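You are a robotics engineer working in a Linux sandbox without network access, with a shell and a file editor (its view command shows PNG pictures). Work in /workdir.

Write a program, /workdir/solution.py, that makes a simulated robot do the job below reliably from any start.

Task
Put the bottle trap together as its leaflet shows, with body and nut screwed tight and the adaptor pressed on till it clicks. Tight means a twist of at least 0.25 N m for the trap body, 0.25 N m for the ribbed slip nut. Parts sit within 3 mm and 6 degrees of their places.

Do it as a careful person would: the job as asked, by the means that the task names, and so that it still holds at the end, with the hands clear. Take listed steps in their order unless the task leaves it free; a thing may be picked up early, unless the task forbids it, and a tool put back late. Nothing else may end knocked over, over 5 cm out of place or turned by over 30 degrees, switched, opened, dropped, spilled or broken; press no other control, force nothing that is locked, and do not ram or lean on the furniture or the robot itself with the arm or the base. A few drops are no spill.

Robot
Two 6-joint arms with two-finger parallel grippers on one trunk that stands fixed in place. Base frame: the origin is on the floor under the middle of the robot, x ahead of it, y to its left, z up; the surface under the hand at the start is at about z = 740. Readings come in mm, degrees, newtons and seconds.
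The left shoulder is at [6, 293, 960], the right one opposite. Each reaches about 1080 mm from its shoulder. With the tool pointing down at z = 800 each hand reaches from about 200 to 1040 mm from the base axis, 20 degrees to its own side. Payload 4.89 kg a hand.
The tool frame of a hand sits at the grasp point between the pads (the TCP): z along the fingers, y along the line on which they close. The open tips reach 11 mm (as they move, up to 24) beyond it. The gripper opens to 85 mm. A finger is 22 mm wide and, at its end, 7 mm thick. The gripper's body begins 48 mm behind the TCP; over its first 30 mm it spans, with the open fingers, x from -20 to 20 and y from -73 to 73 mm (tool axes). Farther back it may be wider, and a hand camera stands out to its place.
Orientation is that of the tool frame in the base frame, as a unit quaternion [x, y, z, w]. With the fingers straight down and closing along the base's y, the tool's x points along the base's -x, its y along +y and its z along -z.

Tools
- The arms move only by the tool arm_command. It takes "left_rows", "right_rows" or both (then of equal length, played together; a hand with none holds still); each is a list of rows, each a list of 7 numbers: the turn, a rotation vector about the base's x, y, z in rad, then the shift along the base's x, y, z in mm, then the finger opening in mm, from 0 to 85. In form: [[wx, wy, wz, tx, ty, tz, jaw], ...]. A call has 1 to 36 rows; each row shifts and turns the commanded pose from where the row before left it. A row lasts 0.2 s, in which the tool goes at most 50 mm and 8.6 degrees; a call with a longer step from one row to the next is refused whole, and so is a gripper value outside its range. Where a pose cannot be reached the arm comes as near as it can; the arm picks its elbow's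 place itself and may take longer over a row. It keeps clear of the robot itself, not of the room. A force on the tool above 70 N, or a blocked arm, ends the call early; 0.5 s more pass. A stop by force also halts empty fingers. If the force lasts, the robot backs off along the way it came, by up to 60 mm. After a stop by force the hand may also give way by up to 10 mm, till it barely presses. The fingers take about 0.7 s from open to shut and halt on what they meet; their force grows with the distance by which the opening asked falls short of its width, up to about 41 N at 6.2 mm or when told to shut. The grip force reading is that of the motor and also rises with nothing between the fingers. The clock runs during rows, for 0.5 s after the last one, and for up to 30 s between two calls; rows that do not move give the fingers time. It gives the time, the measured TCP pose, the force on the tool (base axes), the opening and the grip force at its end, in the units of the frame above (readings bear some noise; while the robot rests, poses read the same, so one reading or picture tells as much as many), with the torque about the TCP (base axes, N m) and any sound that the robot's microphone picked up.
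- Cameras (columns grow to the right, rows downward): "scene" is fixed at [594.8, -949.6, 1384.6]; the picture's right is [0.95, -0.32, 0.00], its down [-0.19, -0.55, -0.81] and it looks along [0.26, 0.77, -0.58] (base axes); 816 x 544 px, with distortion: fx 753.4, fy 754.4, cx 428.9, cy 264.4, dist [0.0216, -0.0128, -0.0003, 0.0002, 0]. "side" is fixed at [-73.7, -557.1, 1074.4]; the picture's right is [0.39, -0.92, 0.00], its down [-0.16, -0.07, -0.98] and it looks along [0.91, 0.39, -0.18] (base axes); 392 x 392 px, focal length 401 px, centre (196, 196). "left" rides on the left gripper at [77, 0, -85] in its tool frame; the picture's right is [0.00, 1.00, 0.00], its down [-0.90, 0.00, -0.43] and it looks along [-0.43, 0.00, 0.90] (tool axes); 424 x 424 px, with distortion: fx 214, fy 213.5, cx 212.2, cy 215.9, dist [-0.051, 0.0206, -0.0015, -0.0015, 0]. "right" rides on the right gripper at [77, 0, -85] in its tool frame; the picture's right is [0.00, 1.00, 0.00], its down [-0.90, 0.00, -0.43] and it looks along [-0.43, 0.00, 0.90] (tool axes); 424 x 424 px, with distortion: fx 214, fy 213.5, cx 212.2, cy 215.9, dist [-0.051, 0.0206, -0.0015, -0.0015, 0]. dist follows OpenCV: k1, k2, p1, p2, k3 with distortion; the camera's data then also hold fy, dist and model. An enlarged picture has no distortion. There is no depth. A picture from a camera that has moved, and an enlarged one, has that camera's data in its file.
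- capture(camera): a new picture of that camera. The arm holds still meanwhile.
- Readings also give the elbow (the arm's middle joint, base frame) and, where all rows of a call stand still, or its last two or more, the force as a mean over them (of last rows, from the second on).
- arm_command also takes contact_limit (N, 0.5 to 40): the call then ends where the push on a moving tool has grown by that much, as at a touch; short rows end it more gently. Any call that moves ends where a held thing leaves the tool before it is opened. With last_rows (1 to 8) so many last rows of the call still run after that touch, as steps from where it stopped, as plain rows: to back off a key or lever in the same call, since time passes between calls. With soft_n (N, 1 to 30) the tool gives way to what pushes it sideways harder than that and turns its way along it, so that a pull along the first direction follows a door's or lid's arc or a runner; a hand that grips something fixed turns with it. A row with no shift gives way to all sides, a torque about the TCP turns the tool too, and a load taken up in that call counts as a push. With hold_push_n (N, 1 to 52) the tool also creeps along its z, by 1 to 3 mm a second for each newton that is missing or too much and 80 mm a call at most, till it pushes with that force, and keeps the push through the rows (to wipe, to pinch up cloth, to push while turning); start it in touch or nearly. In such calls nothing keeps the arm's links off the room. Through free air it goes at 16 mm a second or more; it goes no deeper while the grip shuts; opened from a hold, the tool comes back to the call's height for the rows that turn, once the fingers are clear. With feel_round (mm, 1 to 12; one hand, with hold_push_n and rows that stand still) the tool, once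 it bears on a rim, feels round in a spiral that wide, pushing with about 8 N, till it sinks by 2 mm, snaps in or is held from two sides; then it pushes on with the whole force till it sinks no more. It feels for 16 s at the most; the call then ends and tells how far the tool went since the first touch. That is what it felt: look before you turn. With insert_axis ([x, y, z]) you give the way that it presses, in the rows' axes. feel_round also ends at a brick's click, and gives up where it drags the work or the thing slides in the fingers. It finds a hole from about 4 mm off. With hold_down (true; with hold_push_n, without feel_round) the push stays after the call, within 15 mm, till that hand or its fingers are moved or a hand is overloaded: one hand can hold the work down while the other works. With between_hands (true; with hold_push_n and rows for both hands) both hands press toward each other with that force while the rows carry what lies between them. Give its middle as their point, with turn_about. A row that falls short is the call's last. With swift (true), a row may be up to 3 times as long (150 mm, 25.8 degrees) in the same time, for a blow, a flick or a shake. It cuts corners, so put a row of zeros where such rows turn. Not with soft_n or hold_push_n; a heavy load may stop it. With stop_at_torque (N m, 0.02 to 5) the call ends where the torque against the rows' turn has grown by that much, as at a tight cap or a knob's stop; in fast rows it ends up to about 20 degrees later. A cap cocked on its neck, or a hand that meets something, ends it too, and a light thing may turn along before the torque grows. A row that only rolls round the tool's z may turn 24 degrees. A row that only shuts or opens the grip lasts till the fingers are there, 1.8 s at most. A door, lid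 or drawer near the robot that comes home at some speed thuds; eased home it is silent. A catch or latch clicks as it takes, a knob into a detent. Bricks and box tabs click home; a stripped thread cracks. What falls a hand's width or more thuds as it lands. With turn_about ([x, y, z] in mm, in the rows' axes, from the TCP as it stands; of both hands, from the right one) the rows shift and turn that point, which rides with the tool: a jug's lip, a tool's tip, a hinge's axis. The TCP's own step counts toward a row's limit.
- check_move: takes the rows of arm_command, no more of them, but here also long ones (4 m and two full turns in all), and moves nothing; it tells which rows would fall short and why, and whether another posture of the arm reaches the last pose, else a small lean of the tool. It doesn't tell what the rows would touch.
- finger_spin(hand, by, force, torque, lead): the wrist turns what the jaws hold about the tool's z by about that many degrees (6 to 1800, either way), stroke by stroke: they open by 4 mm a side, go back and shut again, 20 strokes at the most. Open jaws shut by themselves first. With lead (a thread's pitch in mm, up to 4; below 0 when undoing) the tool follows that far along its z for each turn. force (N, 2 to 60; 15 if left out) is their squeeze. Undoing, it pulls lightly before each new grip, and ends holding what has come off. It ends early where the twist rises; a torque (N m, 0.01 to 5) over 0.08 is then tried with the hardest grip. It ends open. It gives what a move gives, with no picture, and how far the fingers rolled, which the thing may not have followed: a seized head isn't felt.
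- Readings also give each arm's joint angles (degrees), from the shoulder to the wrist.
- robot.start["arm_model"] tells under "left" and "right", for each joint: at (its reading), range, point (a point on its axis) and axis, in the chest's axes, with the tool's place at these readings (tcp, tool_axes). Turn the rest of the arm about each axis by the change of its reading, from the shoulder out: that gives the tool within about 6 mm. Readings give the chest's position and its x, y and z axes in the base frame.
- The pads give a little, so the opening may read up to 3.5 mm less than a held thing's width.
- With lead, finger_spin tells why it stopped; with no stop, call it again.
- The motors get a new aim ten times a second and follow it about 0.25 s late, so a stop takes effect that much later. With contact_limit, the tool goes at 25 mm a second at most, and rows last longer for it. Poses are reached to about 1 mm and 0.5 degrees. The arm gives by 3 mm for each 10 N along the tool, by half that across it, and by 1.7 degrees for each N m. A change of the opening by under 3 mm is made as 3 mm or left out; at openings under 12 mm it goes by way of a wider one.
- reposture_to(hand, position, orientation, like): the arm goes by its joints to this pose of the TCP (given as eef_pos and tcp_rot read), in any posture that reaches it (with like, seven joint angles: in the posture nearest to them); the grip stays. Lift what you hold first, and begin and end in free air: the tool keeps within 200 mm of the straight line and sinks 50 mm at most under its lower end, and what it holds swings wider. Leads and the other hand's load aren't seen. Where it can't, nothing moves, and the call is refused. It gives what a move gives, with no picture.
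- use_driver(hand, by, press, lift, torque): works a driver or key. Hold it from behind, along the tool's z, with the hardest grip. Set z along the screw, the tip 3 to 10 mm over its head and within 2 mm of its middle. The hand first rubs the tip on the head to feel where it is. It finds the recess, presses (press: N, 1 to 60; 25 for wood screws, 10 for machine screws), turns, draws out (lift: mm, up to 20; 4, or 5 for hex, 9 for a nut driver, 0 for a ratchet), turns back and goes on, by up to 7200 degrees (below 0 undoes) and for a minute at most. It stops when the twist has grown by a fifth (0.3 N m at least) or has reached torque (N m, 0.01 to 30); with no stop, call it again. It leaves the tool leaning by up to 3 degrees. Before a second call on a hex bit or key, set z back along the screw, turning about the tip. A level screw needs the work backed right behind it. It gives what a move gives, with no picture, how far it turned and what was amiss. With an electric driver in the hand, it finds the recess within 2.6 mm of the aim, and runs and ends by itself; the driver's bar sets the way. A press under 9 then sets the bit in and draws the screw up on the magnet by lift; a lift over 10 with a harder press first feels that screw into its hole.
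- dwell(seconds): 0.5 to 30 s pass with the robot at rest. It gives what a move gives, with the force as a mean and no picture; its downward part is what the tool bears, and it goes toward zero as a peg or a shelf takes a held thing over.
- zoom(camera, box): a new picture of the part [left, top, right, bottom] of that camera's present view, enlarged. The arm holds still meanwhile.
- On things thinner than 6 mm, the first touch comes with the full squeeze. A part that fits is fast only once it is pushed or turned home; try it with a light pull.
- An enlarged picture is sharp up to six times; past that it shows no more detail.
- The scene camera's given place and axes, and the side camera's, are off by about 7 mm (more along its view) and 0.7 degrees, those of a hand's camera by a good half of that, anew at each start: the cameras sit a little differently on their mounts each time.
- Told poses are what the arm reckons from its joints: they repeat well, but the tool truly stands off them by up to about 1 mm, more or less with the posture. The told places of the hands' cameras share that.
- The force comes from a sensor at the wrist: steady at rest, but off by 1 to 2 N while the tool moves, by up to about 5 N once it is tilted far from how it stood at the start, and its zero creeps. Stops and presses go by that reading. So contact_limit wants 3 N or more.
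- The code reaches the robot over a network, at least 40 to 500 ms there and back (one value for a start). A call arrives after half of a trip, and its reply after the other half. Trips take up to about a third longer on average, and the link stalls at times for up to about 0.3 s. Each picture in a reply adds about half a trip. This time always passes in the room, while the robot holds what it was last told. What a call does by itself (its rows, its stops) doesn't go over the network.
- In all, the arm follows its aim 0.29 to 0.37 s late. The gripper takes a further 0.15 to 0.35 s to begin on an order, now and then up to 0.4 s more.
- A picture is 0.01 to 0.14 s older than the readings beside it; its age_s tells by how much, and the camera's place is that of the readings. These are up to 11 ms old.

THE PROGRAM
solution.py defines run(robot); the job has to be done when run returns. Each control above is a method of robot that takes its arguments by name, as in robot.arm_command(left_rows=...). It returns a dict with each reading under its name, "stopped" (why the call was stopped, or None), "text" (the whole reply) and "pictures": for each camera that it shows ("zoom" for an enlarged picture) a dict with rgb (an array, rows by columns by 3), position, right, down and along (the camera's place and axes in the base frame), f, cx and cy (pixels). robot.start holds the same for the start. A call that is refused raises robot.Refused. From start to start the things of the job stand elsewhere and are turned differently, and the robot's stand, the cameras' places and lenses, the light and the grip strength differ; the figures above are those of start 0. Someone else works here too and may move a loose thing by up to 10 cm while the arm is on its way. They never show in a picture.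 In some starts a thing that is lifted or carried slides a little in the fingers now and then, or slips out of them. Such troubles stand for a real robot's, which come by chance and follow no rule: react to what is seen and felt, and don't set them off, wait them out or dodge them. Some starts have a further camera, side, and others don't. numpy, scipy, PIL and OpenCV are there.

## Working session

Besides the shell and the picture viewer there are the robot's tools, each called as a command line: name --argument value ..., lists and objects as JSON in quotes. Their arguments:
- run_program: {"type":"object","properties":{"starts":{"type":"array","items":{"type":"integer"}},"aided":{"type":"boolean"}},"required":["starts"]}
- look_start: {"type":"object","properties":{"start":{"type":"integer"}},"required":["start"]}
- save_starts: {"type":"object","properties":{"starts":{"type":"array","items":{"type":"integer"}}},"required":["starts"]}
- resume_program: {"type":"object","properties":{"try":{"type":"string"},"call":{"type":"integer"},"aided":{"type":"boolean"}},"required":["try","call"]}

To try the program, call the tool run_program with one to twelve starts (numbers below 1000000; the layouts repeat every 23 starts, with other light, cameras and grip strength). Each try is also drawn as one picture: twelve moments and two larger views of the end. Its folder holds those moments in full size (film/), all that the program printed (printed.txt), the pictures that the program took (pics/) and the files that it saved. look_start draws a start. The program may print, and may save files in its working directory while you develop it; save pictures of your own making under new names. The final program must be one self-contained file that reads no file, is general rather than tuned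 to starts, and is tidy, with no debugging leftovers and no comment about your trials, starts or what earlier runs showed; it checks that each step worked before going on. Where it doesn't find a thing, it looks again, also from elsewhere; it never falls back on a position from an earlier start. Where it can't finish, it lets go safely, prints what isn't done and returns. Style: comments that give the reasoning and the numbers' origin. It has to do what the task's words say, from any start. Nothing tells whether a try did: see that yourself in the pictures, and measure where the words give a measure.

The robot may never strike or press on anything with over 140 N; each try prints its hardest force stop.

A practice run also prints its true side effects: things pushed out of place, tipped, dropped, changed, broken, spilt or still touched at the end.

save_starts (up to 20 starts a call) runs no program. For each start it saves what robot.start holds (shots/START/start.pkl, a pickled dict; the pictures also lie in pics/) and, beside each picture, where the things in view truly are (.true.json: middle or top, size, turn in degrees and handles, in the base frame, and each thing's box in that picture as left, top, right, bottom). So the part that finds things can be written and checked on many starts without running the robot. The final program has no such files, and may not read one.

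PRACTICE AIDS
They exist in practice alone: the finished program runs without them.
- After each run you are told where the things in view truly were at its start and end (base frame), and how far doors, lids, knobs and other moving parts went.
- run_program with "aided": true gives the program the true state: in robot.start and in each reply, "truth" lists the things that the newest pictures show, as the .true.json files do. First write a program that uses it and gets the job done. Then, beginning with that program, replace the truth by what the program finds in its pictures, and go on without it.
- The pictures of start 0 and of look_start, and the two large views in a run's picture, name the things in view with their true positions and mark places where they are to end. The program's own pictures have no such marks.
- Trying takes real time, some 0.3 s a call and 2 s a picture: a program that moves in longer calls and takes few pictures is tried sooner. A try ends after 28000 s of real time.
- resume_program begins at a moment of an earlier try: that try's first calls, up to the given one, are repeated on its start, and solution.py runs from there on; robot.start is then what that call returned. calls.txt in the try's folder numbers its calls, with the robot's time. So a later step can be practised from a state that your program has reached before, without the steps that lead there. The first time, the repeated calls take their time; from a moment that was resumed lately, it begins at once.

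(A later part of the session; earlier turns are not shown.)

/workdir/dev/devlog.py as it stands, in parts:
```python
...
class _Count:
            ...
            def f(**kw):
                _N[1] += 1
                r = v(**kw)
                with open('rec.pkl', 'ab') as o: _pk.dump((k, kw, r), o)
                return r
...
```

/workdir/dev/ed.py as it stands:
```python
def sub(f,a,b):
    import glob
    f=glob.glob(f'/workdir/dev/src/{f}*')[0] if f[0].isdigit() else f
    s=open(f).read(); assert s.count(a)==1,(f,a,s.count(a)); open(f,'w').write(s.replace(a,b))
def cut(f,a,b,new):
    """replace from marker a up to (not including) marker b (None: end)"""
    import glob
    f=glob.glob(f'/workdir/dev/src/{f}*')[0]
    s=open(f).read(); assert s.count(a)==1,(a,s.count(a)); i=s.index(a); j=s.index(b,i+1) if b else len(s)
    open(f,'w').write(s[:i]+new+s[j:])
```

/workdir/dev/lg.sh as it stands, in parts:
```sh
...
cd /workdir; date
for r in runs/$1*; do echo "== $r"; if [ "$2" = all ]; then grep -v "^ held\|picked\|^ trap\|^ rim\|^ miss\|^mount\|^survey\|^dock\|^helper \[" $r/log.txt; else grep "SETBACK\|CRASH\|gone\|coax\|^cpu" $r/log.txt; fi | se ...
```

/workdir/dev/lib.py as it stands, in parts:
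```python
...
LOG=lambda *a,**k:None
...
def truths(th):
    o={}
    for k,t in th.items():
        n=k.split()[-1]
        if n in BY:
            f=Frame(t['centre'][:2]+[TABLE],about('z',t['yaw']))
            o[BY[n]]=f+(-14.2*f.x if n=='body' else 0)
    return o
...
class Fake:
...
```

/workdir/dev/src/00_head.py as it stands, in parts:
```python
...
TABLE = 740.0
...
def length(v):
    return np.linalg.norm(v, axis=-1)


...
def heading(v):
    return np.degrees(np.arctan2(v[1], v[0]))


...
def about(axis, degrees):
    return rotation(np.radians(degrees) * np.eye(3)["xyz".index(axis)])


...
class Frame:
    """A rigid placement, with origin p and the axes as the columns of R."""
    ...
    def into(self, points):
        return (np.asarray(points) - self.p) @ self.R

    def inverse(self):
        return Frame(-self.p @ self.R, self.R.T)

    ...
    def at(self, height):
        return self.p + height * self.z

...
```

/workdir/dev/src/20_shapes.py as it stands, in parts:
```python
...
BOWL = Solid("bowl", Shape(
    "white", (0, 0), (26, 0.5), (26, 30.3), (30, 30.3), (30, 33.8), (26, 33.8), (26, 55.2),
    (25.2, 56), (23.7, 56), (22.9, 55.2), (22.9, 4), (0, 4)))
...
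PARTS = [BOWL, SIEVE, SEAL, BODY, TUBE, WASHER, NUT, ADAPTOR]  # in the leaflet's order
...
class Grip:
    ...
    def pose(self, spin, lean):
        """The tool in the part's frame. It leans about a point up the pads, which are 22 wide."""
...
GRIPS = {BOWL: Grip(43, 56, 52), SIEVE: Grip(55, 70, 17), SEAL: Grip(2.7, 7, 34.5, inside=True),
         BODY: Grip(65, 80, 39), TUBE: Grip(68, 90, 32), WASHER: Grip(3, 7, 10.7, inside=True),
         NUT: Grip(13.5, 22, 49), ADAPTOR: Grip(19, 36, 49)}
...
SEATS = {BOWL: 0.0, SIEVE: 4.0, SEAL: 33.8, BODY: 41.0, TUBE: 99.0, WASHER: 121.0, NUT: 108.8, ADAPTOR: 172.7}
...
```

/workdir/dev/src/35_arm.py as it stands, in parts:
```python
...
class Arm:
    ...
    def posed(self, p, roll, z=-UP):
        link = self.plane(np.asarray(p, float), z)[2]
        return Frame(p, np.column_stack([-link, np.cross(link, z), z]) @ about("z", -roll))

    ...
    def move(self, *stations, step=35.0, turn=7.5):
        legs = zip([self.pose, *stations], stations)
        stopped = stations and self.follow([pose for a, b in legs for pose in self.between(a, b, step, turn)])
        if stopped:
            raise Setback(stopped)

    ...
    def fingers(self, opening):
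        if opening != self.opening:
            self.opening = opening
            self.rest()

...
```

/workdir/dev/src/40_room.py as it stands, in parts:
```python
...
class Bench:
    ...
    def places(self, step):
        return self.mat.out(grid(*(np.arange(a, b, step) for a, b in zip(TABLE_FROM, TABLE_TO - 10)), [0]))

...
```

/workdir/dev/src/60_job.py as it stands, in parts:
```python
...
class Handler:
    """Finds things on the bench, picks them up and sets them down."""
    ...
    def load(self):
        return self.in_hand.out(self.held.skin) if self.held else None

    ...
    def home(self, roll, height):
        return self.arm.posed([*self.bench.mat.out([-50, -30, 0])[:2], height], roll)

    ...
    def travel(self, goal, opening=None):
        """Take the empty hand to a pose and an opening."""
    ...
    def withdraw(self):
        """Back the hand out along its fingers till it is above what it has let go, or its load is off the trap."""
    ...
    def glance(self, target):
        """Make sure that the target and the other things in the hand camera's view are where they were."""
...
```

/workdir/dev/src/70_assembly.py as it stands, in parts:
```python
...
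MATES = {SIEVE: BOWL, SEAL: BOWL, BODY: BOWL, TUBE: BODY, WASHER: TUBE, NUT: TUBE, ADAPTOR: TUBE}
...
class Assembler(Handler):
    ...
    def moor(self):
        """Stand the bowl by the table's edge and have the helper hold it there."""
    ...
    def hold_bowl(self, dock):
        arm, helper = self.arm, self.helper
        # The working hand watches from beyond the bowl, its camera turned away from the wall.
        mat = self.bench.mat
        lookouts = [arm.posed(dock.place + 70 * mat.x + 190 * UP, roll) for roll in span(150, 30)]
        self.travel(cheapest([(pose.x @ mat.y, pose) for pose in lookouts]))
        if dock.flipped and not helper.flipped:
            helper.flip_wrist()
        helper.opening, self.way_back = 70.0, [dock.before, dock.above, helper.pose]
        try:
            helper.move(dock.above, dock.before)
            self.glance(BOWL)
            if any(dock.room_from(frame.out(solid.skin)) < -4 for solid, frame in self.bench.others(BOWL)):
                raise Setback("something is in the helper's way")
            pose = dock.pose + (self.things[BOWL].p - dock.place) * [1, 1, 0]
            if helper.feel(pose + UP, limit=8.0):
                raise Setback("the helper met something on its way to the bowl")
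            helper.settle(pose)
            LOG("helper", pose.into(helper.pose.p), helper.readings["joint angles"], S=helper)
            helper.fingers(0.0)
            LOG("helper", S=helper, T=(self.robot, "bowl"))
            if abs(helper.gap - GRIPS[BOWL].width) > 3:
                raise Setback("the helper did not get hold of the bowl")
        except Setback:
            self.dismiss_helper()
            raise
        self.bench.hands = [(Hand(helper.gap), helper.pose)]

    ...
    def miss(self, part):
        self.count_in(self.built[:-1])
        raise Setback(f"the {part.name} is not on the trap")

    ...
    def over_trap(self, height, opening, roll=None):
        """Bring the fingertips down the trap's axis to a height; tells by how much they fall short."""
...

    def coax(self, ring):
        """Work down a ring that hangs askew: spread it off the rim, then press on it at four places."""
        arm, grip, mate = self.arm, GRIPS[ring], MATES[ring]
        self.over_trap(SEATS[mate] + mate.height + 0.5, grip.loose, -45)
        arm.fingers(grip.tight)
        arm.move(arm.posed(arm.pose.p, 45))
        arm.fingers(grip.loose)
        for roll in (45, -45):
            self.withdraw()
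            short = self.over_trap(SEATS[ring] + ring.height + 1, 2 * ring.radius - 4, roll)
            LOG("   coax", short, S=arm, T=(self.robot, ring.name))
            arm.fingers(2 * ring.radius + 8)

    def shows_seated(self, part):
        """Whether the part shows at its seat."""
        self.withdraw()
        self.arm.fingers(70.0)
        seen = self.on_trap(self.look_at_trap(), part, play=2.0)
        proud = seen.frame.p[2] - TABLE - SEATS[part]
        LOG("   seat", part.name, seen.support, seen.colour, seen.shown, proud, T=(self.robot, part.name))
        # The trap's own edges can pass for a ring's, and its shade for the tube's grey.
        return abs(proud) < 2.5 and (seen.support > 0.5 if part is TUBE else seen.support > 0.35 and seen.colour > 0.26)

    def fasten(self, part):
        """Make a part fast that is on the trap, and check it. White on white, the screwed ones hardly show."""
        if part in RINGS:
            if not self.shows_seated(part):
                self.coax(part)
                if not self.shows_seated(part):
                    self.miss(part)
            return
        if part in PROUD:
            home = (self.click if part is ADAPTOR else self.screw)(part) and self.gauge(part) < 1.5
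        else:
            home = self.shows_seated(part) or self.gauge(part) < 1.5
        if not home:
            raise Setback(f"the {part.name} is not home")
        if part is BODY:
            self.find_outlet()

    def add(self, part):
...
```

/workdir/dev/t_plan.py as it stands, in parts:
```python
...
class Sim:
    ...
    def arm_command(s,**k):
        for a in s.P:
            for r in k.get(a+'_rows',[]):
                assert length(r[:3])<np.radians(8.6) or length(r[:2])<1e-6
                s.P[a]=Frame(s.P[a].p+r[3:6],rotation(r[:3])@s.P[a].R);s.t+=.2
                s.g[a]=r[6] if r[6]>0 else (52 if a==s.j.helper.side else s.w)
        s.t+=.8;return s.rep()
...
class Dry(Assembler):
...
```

```bash
cd /workdir; for s in 69 72 76; do grep "seat washer\|put washer" runs/034_start$s/log.txt | cut -c1-170; done; grep -h "inspect" runs/034*/log.txt | awk '{gsub(/\(/,"",$4); if (NR%2) {n=$2;t=$3;a=$4} else print n,int(t),int(a),int($4)}' | sort | awk '{k=$1" "$2; s[k]=s[k]" "$3"/"$4} END{for(k in s) print k, s[k]}' | sort; grep -h "gauge" runs/03[134]*/log.txt | awk '{s[$2]=s[$2]" "$3} END{for(k in s) print k, s[k]}'; grep -h "^spin" runs/03[134]*/log.txt | sed 's/the twist at the wrist rose to the torque asked for/OK/' | awk '{printf "%s %d %s; ", $2,$3,$4}'; echo; grep -h "^put" runs/034*/log.txt | awk '{c[$2]++} END{for(k in c) print k,c[k]}'; cat runs/034_start84/printed.txt; ls runs/034_start84 | grep -v "^v\|^state"
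```

```text
put washer proud -0.99 [ 1.18 1.46 185.01] | #166 t390 z953.1 F[-0.7, 0.8, 5] Tz0.00 g13.7/0  
 seat washer 0.35 0.00 0.59 -0.68 {washer [565, -259] y1.0 t17 [916, 936]}
 seat washer 0.75 0.92 0.55 -0.30 {washer [566, -259] y5.0 t0 [861, 868]}
put washer proud 0.71 [ 3.2 0.77 186.53] | #167 t402 z953.9 F[1.2, 0.5, 0.7] Tz0.00 g13.7/0  the force on the tool chang 
 seat washer 0.40 0.00 0.54 0.45 {washer [696, -274] y133.0 t15 [916, 937]}
 seat washer 0.71 0.95 0.56 -0.12 {washer [693, -275] y142.0 t0 [861, 868]}
put washer proud 0.41 [ -0.4 1.24 185.89] | #178 t407 z953.7 F[-0.3, -0.8, 0.9] Tz0.03 g13.6/0  the force on the tool chang 
 seat washer 0.40 0.00 0.59 -0.39 {washer [698, -127] y-133.0 t13 [918, 935]}
 seat washer 0.68 0.94 0.53 0.17 {washer [698, -128] y-147.0 t0 [861, 868]}
adaptor 0  100/3 102/0 105/5 109/4 109/6 110/3 111/-5 113/-1 115/-2 119/3 69/-9 82/3 88/1 99/-18 99/-4 99/-6
body 0  135/-30 154/-53 155/-25 160/-32 170/-18 171/-46 177/-9 178/-25 178/-39 186/-44 188/-57 201/-35 201/-45 203/-40 207/-30
bowl 0  128/22 135/18 136/17 136/6 154/27 158/36 159/27 159/30 166/36 168/35 81/18 85/14
nut 0  101/2 110/6 111/-18 65/8 81/13 83/8 84/7 85/3 92/-21 92/14 93/-1 98/3 99/3
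sieve 0  101/-16 104/-16 106/-18 56/0 76/-15 79/-19 83/-28 87/-13 89/-16 89/0 98/-15 99/0
tube 0  104/54 108/61 108/71 109/63 111/70 112/66 112/70 112/73 84/52 89/54 94/56 98/48 98/60
nut  -0.78 -0.58 -0.58 -0.68 5.42 -0.78 -0.98 -0.17 -1.78 -0.38 -0.08 -0.88 -0.58 -0.48 -0.38 -0.78 -0.28 -0.58 -1.38 -0.98 -0.48 -0.18 -0.08
body  -0.35 -0.46 -0.46 -0.76 -0.76 -0.25 -1.16 -0.26 -1.66 -0.26 -0.57 -0.85 -0.66 -0.36 -0.47 -0.66 -0.46 -0.56 -1.06 -0.96 -0.66 -0.26 -0.16
adaptor  -0.08 -0.58 -0.38 -0.38 -0.78 -0.16 -1.07 -0.38 -0.08 -0.58 -0.48 0.02 -0.28 -0.38 -0.18 -0.38 -0.68 -0.58 -0.37 0.12 0.22
OK 716 None; OK 742 None; OK 743 None; OK 831 None; OK 725 None; OK 756 None; OK 738 None; OK 748 None; OK 737 None; OK 732 None; OK 725 None; OK 728 None; OK 754 None; OK 713 None; OK 738 None; OK 734 None; OK 761 None; OK 739 None; OK 764 None; OK 723 None; OK 713 None; OK 729 None; OK 739 None; OK 722 None; OK 747 None; OK 743 None; OK 732 None; OK 713 None; OK 743 None; OK 735 None; OK 745 None; OK 712 None; OK 737 None; OK 726 None; OK 752 None; OK 748 None; OK 738 None; OK 721 None; OK 747 None; OK 730 None; OK 736 None; OK 747 None; OK 753 None; OK 741 None; OK 736 None; 
sieve 30
nut 35
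washer 10
body 10
adaptor 20
tube 20
seal 10
calls.txt
film
film.png
log.txt
pics
printed.txt
rec.pkl
solution.py
```

```bash
cd /workdir/dev; python - <<'E'
from ed import *
cut('70','    def coax(self, ring):','    def shows_seated','''    def spread(self, ring):
        """Free a ring that hangs askew on a rim, by spreading it with a twist."""
        arm, grip, mate = self.arm, GRIPS[ring], MATES[ring]
        self.over_trap(SEATS[mate] + mate.height + 0.5, grip.loose, -45)
        arm.fingers(grip.tight)
        arm.move(arm.posed(arm.pose.p, 45))
        arm.fingers(grip.loose)
        LOG("   coax spread", S=arm, T=(self.robot, ring.name))

    def tamp(self, ring):
        """Press a ring down to its seat at four places."""
        for roll in (45, -45):
            self.withdraw()
            self.over_trap(SEATS[ring] + ring.height + 1, 2 * ring.radius - 4, roll)
            LOG("   coax tamp", S=self.arm, T=(self.robot, ring.name))
            self.arm.fingers(2 * ring.radius + 8)

''')
sub('70','''            if not self.shows_seated(part):
                self.coax(part)
                if not self.shows_seated(part):
                    self.miss(part)
            return
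''','''            for remedy in (self.spread, self.tamp, self.miss):
                if self.shows_seated(part):
                    return
                remedy(part)
''')
sub('70','''            if abs(helper.gap - GRIPS[BOWL].width) > 3:
''','''            self.glance(BOWL)
            if abs(helper.gap - GRIPS[BOWL].width) > 3 or length((self.things[BOWL].p - pose.at(14))[:2]) > 4:
''')
E
python - <<'E'
from lib import *
o=[]
for st in range(23):
    d,th=load(st);j=Handler(Fake(d));m=j.bench.mat;T=truths(th)
    o.append((round(heading(m.x)),*np.round(m.p[:2]).astype(int),*np.round(m.into(np.zeros(3))[:2]).astype(int),st,int(max(length((f.p-j.arm.base)[:2]) for f in T.values()))))
for x in sorted(o): print(*x,end=' | ')
E
```

```text
-46 766 -278 -732 -358 0 891 | -46 798 -314 -780 -356 5 908 | -46 834 -338 -822 -365 3 883 | -45 774 -274 -741 -354 7 849 | -45 802 -310 -786 -348 20 907 | -45 802 -306 -783 -351 11 864 | -45 802 -302 -781 -354 6 942 | -45 810 -306 -789 -356 21 906 | -45 830 -202 -730 -444 12 949 | -45 838 -266 -781 -404 18 948 | -45 842 -202 -738 -453 4 955 | -45 874 -382 -888 -348 19 986 | -45 874 -238 -786 -450 8 940 | -45 878 -242 -792 -450 2 989 | -45 878 -166 -738 -503 15 1037 | -45 890 -234 -795 -464 1 946 | -44 810 -314 -801 -337 10 840 | -44 818 -242 -757 -394 22 955 | 0 538 346 -538 -346 14 628 | 0 586 398 -586 -398 9 730 | 0 634 346 -634 -346 17 702 | 0 642 354 -642 -354 13 772 | 0 694 394 -694 -394 16 829 | 
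```

```bash
cd /workdir/dev; sed -n '1,/^Arm.picture/p' t_plan.py > t_stand.py; cat >> t_stand.py <<'E'
rng=np.random.default_rng(seed)
yaw=int(sys.argv[2])
for x in {0:(490,540,640,740,840),-45:(590,640,690,790,890,940),-90:(300,400,500)}[yaw]:
  for y in {0:(245,295,445,495),-45:(250,300,400,500,550),-90:(550,650,750)}[yaw]:
    st=rng.integers(23);d,th=load(st);T=truths(th);r=Sim(d);j=r.j=Dry(r);t=time.time();o=[]
    R=about('z',yaw);new=Frame(R@[x,y,TABLE],R);T={k:new@j.bench.mat.inverse()@f for k,f in T.items()};j.bench.mat=new
    j.arm,j.helper=sorted((j.arm,j.helper),key=lambda a:length(a.base-new.p));j.things.update(T)
    far=max(min(length((f.p-a.base)[:2]) for a in(j.arm,j.helper)) for f in T.values())
    if far>1060: print(x,y,'too far');continue
    try:
        j.helper.move(j.helper.posed([330,.36*j.helper.base[1],1100],0));j.travel(j.home(0,950));j.moor();o.append('dock%+d/%d'%(j.bench.mat.into(j.things[BOWL].p)[1],heading(j.helper.pose.z@j.bench.mat.R)))
        for part in PARTS[1:]: j.add(part)
        j.travel(j.home(0,TABLE+330))
    except Setback as e: o.append('!!!!!! '+str(e))
    print(x,y,'far%d'%far,j.arm.side[0],*o,flush=True)
E
timeout 570 python t_stand.py 0 0 > /tmp/a 2>&1 & timeout 570 python t_stand.py 0 -45; wait; echo; cat /tmp/a
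```

```text
590 250 far716 r bowl0 !!!!!! the bowl is not in the fingers
590 300 far840 r adaptor0 !!!!!! the adaptor is not in the fingers
590 400 far790 r bowl0 !!!!!! the bowl is not in the fingers
590 500 far968 r bowl0 !!!!!! the bowl is not in the fingers
590 550 far941 r adaptor0 !!!!!! the adaptor is not in the fingers
640 250 far756 r adaptor0 !!!!!! the adaptor is not in the fingers
640 300 far723 r bowl0 !!!!!! the bowl is not in the fingers
640 400 far892 r bowl0 !!!!!! the bowl is not in the fingers
640 500 far960 r bowl0 !!!!!! the bowl is not in the fingers
640 550 far1014 r bowl0 !!!!!! the bowl is not in the fingers
690 250 far850 r adaptor0 !!!!!! the adaptor is not in the fingers
690 300 far807 r seal0 bowl0 !!!!!! the bowl is not in the fingers
690 400 far878 r bowl0 !!!!!! the bowl is not in the fingers
690 500 far984 r body0 !!!!!! the body is not in the fingers
690 550 far1038 r body0 !!!!!! the body is not in the fingers
790 250 far800 r bowl0 !!!!!! the bowl is not in the fingers
790 300 far950 r adaptor0 !!!!!! the adaptor is not in the fingers
790 400 far944 r bowl0 !!!!!! the bowl is not in the fingers
790 500 far1028 r bowl8 !!!!!! the bowl is not in the fingers
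790 550 too far
890 250 far924 r nut0 !!!!!! the nut is not in the fingers
890 300 far927 r bowl0 !!!!!! the bowl is not in the fingers
890 400 far1038 r adaptor0 !!!!!! the adaptor is not in the fingers
890 500 too far
890 550 too far
940 250 far961 r bowl0 !!!!!! the bowl is not in the fingers
940 300 far966 r bowl8 !!!!!! the bowl is not in the fingers
940 400 too far
940 500 too far
940 550 too far

490 245 far621 l !!!!!! there is no place that both hands reach
490 295 far585 l !!!!!! the arm has no clear way
490 445 far580 l !!!!!! there is no place that both hands reach
490 495 far562 l !!!!!! there is no place that both hands reach
540 245 far628 l !!!!!! there is no place that both hands reach
540 295 far650 l bowl8 !!!!!! the bowl is not in the fingers
540 445 far592 l bowl0 !!!!!! the bowl is not in the fingers
540 495 far667 l bowl0 !!!!!! the bowl is not in the fingers
640 245 far786 l bowl0 !!!!!! the bowl is not in the fingers
640 295 far801 l bowl0 !!!!!! the bowl is not in the fingers
640 445 far751 l bowl0 !!!!!! the bowl is not in the fingers
640 495 far762 l seal0 bowl0 !!!!!! the bowl is not in the fingers
740 245 far869 l bowl8 !!!!!! the bowl is not in the fingers
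740 295 far882 l !!!!!! the arm has no clear way
740 445 far860 l body0 !!!!!! the body is not in the fingers
740 495 far864 l adaptor0 !!!!!! the adaptor is not in the fingers
840 245 far939 l !!!!!! the arm has no clear way
840 295 far976 l bowl16 !!!!!! the bowl is not in the fingers
840 445 far956 l bowl16 !!!!!! the bowl is not in the fingers
840 495 far902 l bowl0 !!!!!! the bowl is not in the fingers
```

```bash
cd /workdir/dev; sed -i 's/s.g\[a\]=r\[6\] if r\[6\]>0 else/s.g[a]=r[6] if r[6]>0 and r[6]!=getattr(s,"w",0)-9 else/' t_plan.py t_stand.py; timeout 570 python t_stand.py 0 0 > /tmp/a 2>&1 & timeout 570 python t_stand.py 0 -45 | sed 's/ [a-z]*[0-9]\+\b//2g' | tr '\n' '|'; wait; echo; cat /tmp/a| sed 's/ [a-z]*[0-9]\+\b//2g' | tr '\n' '|'
```

```text
490 245 l !!!!!! there is no place that both hands reach|490 295 l !!!!!! the arm has no clear way|490 445 l !!!!!! there is no place that both hands reach|490 495 l !!!!!! there is no place that both hands reach|540 245 l !!!!!! there is no place that both hands reach|Traceback (most recent call last):|  File "/workdir/dev/t_stand.py", line 56, in <module>|    for part in PARTS[1:]: j.add(part)|                           ~~~~~^^^^^^|  File "/workdir/dev/src/70_assembly.py", line 378, in add|    self.fasten(part)|    ~~~~~~~~~~~^^^^^^|  File "/workdir/dev/src/70_assembly.py", line 363, in fasten|    home = self.shows_seated(part) or self.gauge(part) < 1.5|           ~~~~~~~~~~~~~~~~~^^^^^^|  File "/workdir/dev/src/70_assembly.py", line 349, in shows_seated|    LOG("   seat", part.name, seen.support, seen.colour, seen.shown, proud, T=(self.robot, part.name))|                                            ^^^^^^^^^^^|AttributeError: 'types.SimpleNamespace' object has no attribute 'colour'|Traceback (most recent call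 last):
  File "/workdir/dev/t_stand.py", line 56, in <module>
    for part in PARTS[1:]: j.add(part)
                           ~~~~~^^^^^^
  File "/workdir/dev/src/70_assembly.py", line 378, in add
    self.fasten(part)
    ~~~~~~~~~~~^^^^^^
  File "/workdir/dev/src/70_assembly.py", line 363, in fasten
    home = self.shows_seated(part) or self.gauge(part) < 1.5
           ~~~~~~~~~~~~~~~~~^^^^^^
  File "/workdir/dev/src/70_assembly.py", line 349, in shows_seated
    LOG("   seat", part.name, seen.support, seen.colour, seen.shown, proud, T=(self.robot, part.name))
                                            ^^^^^^^^^^^
AttributeError: 'types.SimpleNamespace' object has no attribute 'colour'
```

```bash
cd /workdir/dev; ls; ls src; wc -l src/*; cat build.sh; ls /workdir
```

```text
St.pkl
V.pkl
ba.py
ba2.py
build.sh
common.py
det.pkl
devlog.py
ed.py
exp1.py
geofit.py
lg.sh
lib.py
m1.png
m2.png
mini.py
mont.py
ov0.png
ov1.png
ov2.png
ov3.png
overview.py
rect.py
rr.py
shapes_old.py
show.py
slips.py
src
src_old1
src_old2
src_old3
t_box.py
t_c16.py
t_cal.py
t_col.py
t_det.py
t_det2.py
t_gone.py
t_lie.py
t_mat.py
t_out.py
t_plan.py
t_seat.py
t_stand.py
t_v.py
tri.py
v.py
x1.py
x2.py
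00_head.py
20_shapes.py
30_vision.py
35_arm.py
40_room.py
60_job.py
70_assembly.py
  103 src/00_head.py
  171 src/20_shapes.py
  246 src/30_vision.py
  243 src/35_arm.py
  206 src/40_room.py
  360 src/60_job.py
  411 src/70_assembly.py
 1740 total
#!/bin/bash
# build.sh dev [extra.py] | final
cd /workdir/dev
if [ "$1" = final ]; then cat src/*.py | grep -v '^ *LOG(' > ../solution.py; else cat src/*.py $2 devlog.py > ../solution.py; fi
python -c "import ast;ast.parse(open('/workdir/solution.py').read())"; wc -l ../solution.py; date
dev
pics
runs
shots
solution.py
start0
```

```bash
cd /workdir/dev; cat src/00_head.py src/20_shapes.py
```

```text
"""Put the bottle trap together as its leaflet shows.

Lengths are in mm, forces in N, twists in N m; angles are in degrees unless they are
rotation vectors.
"""

from contextlib import suppress
from copy import copy

import cv2
import numpy as np
from scipy.optimize import least_squares
from scipy.spatial.transform import Rotation

TABLE = 740.0
UP = np.array([0.0, 0.0, 1.0])


class Setback(Exception):
    """A step went wrong in a way that a fresh look and another attempt may mend."""


# ---------------------------------------------------------------------------
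# Geometry
# ---------------------------------------------------------------------------

def length(v):
    return np.linalg.norm(v, axis=-1)


def unit(v):
    return v / (length(v)[..., None] + 1e-12)


def heading(v):
    return np.degrees(np.arctan2(v[1], v[0]))


def angle(a, b):
    return np.degrees(np.arctan2(length(np.cross(a, b)), np.dot(a, b)))


def rotation(vector):
    return cv2.Rodrigues(np.array(vector, float))[0]


def about(axis, degrees):
    return rotation(np.radians(degrees) * np.eye(3)["xyz".index(axis)])


def swing(a, b):
    """The least rotation that takes direction a to direction b."""
    axis = np.cross(a, b)
    if length(axis) < 1e-9:
        axis = np.cross(a, np.eye(3)[np.abs(a).argmin()])
    return rotation(np.radians(angle(a, b)) * unit(axis))


def grid(*ticks):
    return np.stack(np.meshgrid(*ticks, indexing="ij"), axis=-1).reshape(-1, len(ticks)).astype(float)


def span(half, step):
    return step * np.arange(-int(half / step), int(half / step) + 1)


def cheapest(options):
    """Of pairs of a cost and a choice, the choice that costs least."""
    return min(options, key=lambda option: option[0])[1]


class Frame:
    """A rigid placement, with origin p and the axes as the columns of R."""

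    def __init__(self, p=(0, 0, 0), R=np.eye(3)):
        self.p, self.R = np.array(p, float), R
        self.x, self.y, self.z = R.T

    def out(self, points):
        return np.asarray(points) @ self.R.T + self.p

    def into(self, points):
        return (np.asarray(points) - self.p) @ self.R

    def inverse(self):
        return Frame(-self.p @ self.R, self.R.T)

    def __matmul__(self, other):
        return Frame(self.out(other.p), self.R @ other.R)

    def __add__(self, shift):
        return Frame(self.p + shift, self.R)

    def at(self, height):
        return self.p + height * self.z

    @property
    def tilt(self):
        return angle(self.z, UP)

    @property
    def lies(self):
        return 45 < self.tilt < 135


# ---------------------------------------------------------------------------
# The parts as solids of revolution
# ---------------------------------------------------------------------------

class Shape:
    """A solid of revolution, given by its cross-section as (radius, height) corners.

    The corners run from the foot up the outside and down the inside.
    """

    def __init__(self, colour, *corners):
        self.colour = colour
        self.a = np.array(corners, float)
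        self.b = np.roll(self.a, -1, axis=0)
        self.radius, self.height = self.a.max(axis=0)

    def outline(self, eye, spacing):
        """Points and tangents of all that can show as an edge: corner circles and flanks."""
        points, tangents = [], []
        far, facing = np.hypot(eye[0], eye[1]) + 1e-9, np.arctan2(eye[1], eye[0])
        for (r, z), (r2, z2) in zip(self.a, self.b):
            if r > 0:
                t = facing + np.linspace(0, 2 * np.pi, max(8, int(2 * np.pi * r / spacing)), endpoint=False)
                points.append(np.stack([r * np.cos(t), r * np.sin(t), z + 0 * t], axis=1))
                tangents.append(np.stack([-np.sin(t), np.cos(t), 0 * t], axis=1))
            if abs(z2 - z) < 2 or r + r2 == 0:
                continue
            # A flank shows where the line of sight grazes it.
            graze = (r + (r2 - r) * (eye[2] - z) / (z2 - z)) / far
            if abs(graze) < 1:
                count = int(np.ceil(abs(z2 - z) / spacing))
                share = (np.arange(count)[:, None] + 0.5) / count
                for t in facing + np.arccos(graze) * np.array([-1, 1]):
                    run = np.array([(r2 - r) * np.cos(t), (r2 - r) * np.sin(t), z2 - z])
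                    points.append([r * np.cos(t), r * np.sin(t), z] + share * run)
                    tangents.append(np.tile(unit(run), (count, 1)))
        return np.vstack(points), np.vstack(tangents)

    def skin(self, spacing, least=0.0):
        """Points spread over the surface; with least, only on faces that wide and off their edges."""
        points = []
        for a, b in zip(self.a, self.b):
            count = int(np.ceil(length(b - a) / spacing)) * (length(b - a) >= least)
            for r, z in a + (np.arange(count)[:, None] + 0.5 * (least > 0)) / max(count, 1) * (b - a):
                t = np.linspace(0, 2 * np.pi, int(2 * np.pi * r / spacing) + 1, endpoint=False)
                points.append(np.stack([r * np.cos(t), r * np.sin(t), z + 0 * t], axis=1))
        return np.vstack(points)

    def hides(self, points, eye):
        """Which of the points have this solid between them and the eye."""
        d = unit(eye - points)
        d[np.abs(d[:, 2]) < 1e-6, 2] = 1e-6
        px, py, pz, dx, dy, dz = (v[:, None] for v in (*points.T, *d.T))
        rise = self.b[:, 1] - self.a[:, 1]
        rise = np.where(np.abs(rise) < 1e-3, 1e-3, rise)
        slope = (self.b[:, 0] - self.a[:, 0]) / rise
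        # Each side of the section sweeps a cone, which a ray meets at the roots of a quadratic.
        r0, dr = self.a[:, 0] + slope * (pz - self.a[:, 1]), slope * dz
        a, b, c = dx * dx + dy * dy - dr * dr + 1e-12, px * dx + py * dy - r0 * dr, px * px + py * py - r0 * r0
        square = b * b - a * c
        root = np.sqrt(np.maximum(square, 0))
        hit = np.zeros(len(points), bool)
        for t in ((-b - root) / a, (-b + root) / a):
            share = (pz + t * dz - self.a[:, 1]) / rise
            hit |= ((square > 0) & (t > 0.2) & (share >= 0) & (share <= 1)).any(axis=1)
        return hit


class Solid:
    """A part, or several parts joined: shapes, each with its placement."""

    def __init__(self, name, *pieces):
        self.name = name
        self.pieces = [piece if isinstance(piece, tuple) else (piece, Frame()) for piece in pieces]
        self.radius = self.pieces[0][0].radius
        skin = np.vstack([place.out(shape.skin(3.0)) for shape, place in self.pieces])
        self.height = skin[:, 2].max()
        self.reach = length(skin[:, :2]).max()
        upright = [(shape, place) for shape, place in self.pieces if place.tilt < 1]
        self.core = self if len(upright) == len(self.pieces) else Solid(name, *upright)
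        self.skin = skin[np.unique(np.round(skin / 7.0), axis=0, return_index=True)[1]]

    def resting(self, R):
        """The placement in which the solid, turned by R, stands on the level plane through the origin."""
        radii, heights = self.pieces[0][0].a.T
        return Frame((radii * length(R[:2, 2]) - heights * R[2, 2]).max().clip(0) * UP, R)

    def lying(self):
        """The turn at which it lies on its side: the one that brings its middle lowest."""
        turns = [about("y", tilt) for tilt in range(72, 109)]
        return min(turns, key=lambda R: self.resting(R).at(self.height / 2)[2])

    def hides(self, points, eye):
        return np.any([shape.hides(place.into(points), place.into(eye)) for shape, place in self.pieces], axis=0)

    def edges(self, frame, eye, spacing):
        """Points and tangents of the edges that show to an eye, with the solid placed at frame."""
        eye = frame.into(eye)
        lines = [(place, *shape.outline(place.into(eye), spacing)) for shape, place in self.pieces]
        points = np.vstack([place.out(p) for place, p, _ in lines])
        tangents = np.vstack([t @ place.R.T for place, _, t in lines])
        shown = ~self.hides(points, eye)
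        return frame.out(points[shown]), tangents[shown] @ frame.R.T


# Cross-sections measured in enlarged pictures of the parts, to about 0.2 mm.
BOWL = Solid("bowl", Shape(
    "white", (0, 0), (26, 0.5), (26, 30.3), (30, 30.3), (30, 33.8), (26, 33.8), (26, 55.2),
    (25.2, 56), (23.7, 56), (22.9, 55.2), (22.9, 4), (0, 4)))
SIEVE = Solid("sieve", Shape(
    "green", (0, 0), (22.1, 0), (22.1, 17.4), (19.3, 17.4), (19.3, 3.4), (5, 3.4), (5, 57),
    (8.5, 57), (8.5, 69), (7.5, 70), (0, 70)))
SEAL = Solid("seal", Shape(
    "black", (30, 0.5), (30, 6.2), (29.2, 7), (27.4, 7), (26.4, 6), (26.4, 0.8)))
BODY = Solid("body", Shape(
    "white", (26.5, 0), (30.3, 0), (30, 60), (27, 63), (20, 63), (20, 79.2), (19.2, 80),
    (17.7, 80), (16.5, 78.8), (16.5, 58), (13, 58), (13, 54.3), (26.5, 54.3)),
    (Shape("white", (13.2, 26), (16, 26), (16, 50.2), (18.9, 50.2), (18.9, 58.1), (13.2, 58.1)),
     Frame((0, 0, 37.8), about("y", 90))))
TUBE = Solid("tube", Shape(
    "grey", (13.4, 0), (16, 0), (16, 67.8), (16, 72.8), (16, 89), (15, 90), (13.4, 90)))
WASHER = Solid("washer", Shape(
    "blue", (19.8, 0.5), (19.8, 6.2), (19, 7), (17.4, 7), (16.35, 6), (16.35, 0.7)))
NUT = Solid("nut", Shape(
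    "white", (20.5, 1), (24.8, 0.5), (24.8, 21.5), (23.3, 23), (16.5, 23), (16.5, 20), (20.5, 20)))
ADAPTOR = Solid("adaptor", Shape(
    "black", (16.8, 0.6), (20.25, 0.6), (20.25, 16), (24.7, 18.7), (24.7, 35.6), (24.3, 36),
    (20.8, 36), (20.8, 20.4), (13.6, 20.4), (13.6, 16.3), (16.3, 16.3)))
PARTS = [BOWL, SIEVE, SEAL, BODY, TUBE, WASHER, NUT, ADAPTOR]  # in the leaflet's order
RINGS = [SEAL, WASHER]


class Grip:
    """How a part is held: between the heights low and high, with the fingers width apart, off its axis by offset."""

    def __init__(self, low, high, width, offset=0.0, inside=False):
        self.low, self.high, self.width, self.offset, self.inside = low, high, width, offset, inside
        self.loose = width + (-10.0 if inside else 12.5 if offset else 16.0)
        # 9 mm short of the width gives the full squeeze; shutting further would flick a slipping part away.
        self.tight = width + 3.0 if inside else max(0.0, width - 9.0)

    def pose(self, spin, lean):
        """The tool in the part's frame. It leans about a point up the pads, which are 22 wide."""
        R, up = about("z", spin) @ about("y", 180 + lean), min(8.0, (self.high - self.low) / 2)
        cos, sin = np.cos(np.radians(lean)), np.sin(np.radians(lean))
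        height = up * cos + (self.low + 11 * abs(sin) if cos > 0 else self.high - 11 * abs(sin))
        # A ring is so low that only the lower corners of leaning fingers get at it.
        corner = 11 * sin * unit(R[:, 0] * [1, 1, 0]) if self.offset else 0.0
        return Frame(height * UP + self.offset * R[:, 1] + corner - (tip_depth(self.width) - up) * R[:, 2], R)


# On the four outer corners of the fingers the soft rings stay round and centre
# themselves. They stand out 3 mm under the tips, so that they are over their
# neck before the tips meet its rim. The nut is held high, to keep the palm off the tube.
GRIPS = {BOWL: Grip(43, 56, 52), SIEVE: Grip(55, 70, 17), SEAL: Grip(2.7, 7, 34.5, inside=True),
         BODY: Grip(65, 80, 39), TUBE: Grip(68, 90, 32), WASHER: Grip(3, 7, 10.7, inside=True),
         NUT: Grip(13.5, 22, 49), ADAPTOR: Grip(19, 36, 49)}
# A pinch of its wall makes a ring oval, but will do to move it, also with the hand leaning.
CARRYING = {**GRIPS, SEAL: Grip(1.5, 7, 4.5, offset=27), WASHER: Grip(1.5, 7, 4.5, offset=15.5), NUT: Grip(3, 22, 49)}
BY_THE_FOOT = {BOWL: Grip(0, 26, 52), SIEVE: Grip(0, 19, 44), BODY: Grip(0, 16, 60.5), TUBE: Grip(0, 30, 32),
               NUT: Grip(0, 20, 49), ADAPTOR: Grip(0, 14, 40.5)}

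# The height of each part's foot above the bowl's in the finished trap.
SEATS = {BOWL: 0.0, SIEVE: 4.0, SEAL: 33.8, BODY: 41.0, TUBE: 99.0, WASHER: 121.0, NUT: 108.8, ADAPTOR: 172.7}


def joined(parts):
    """The trap as far as it is built from these parts."""
    return Solid("trap", *[(shape, place + SEATS[part] * UP) for part in parts for shape, place in part.pieces])
```

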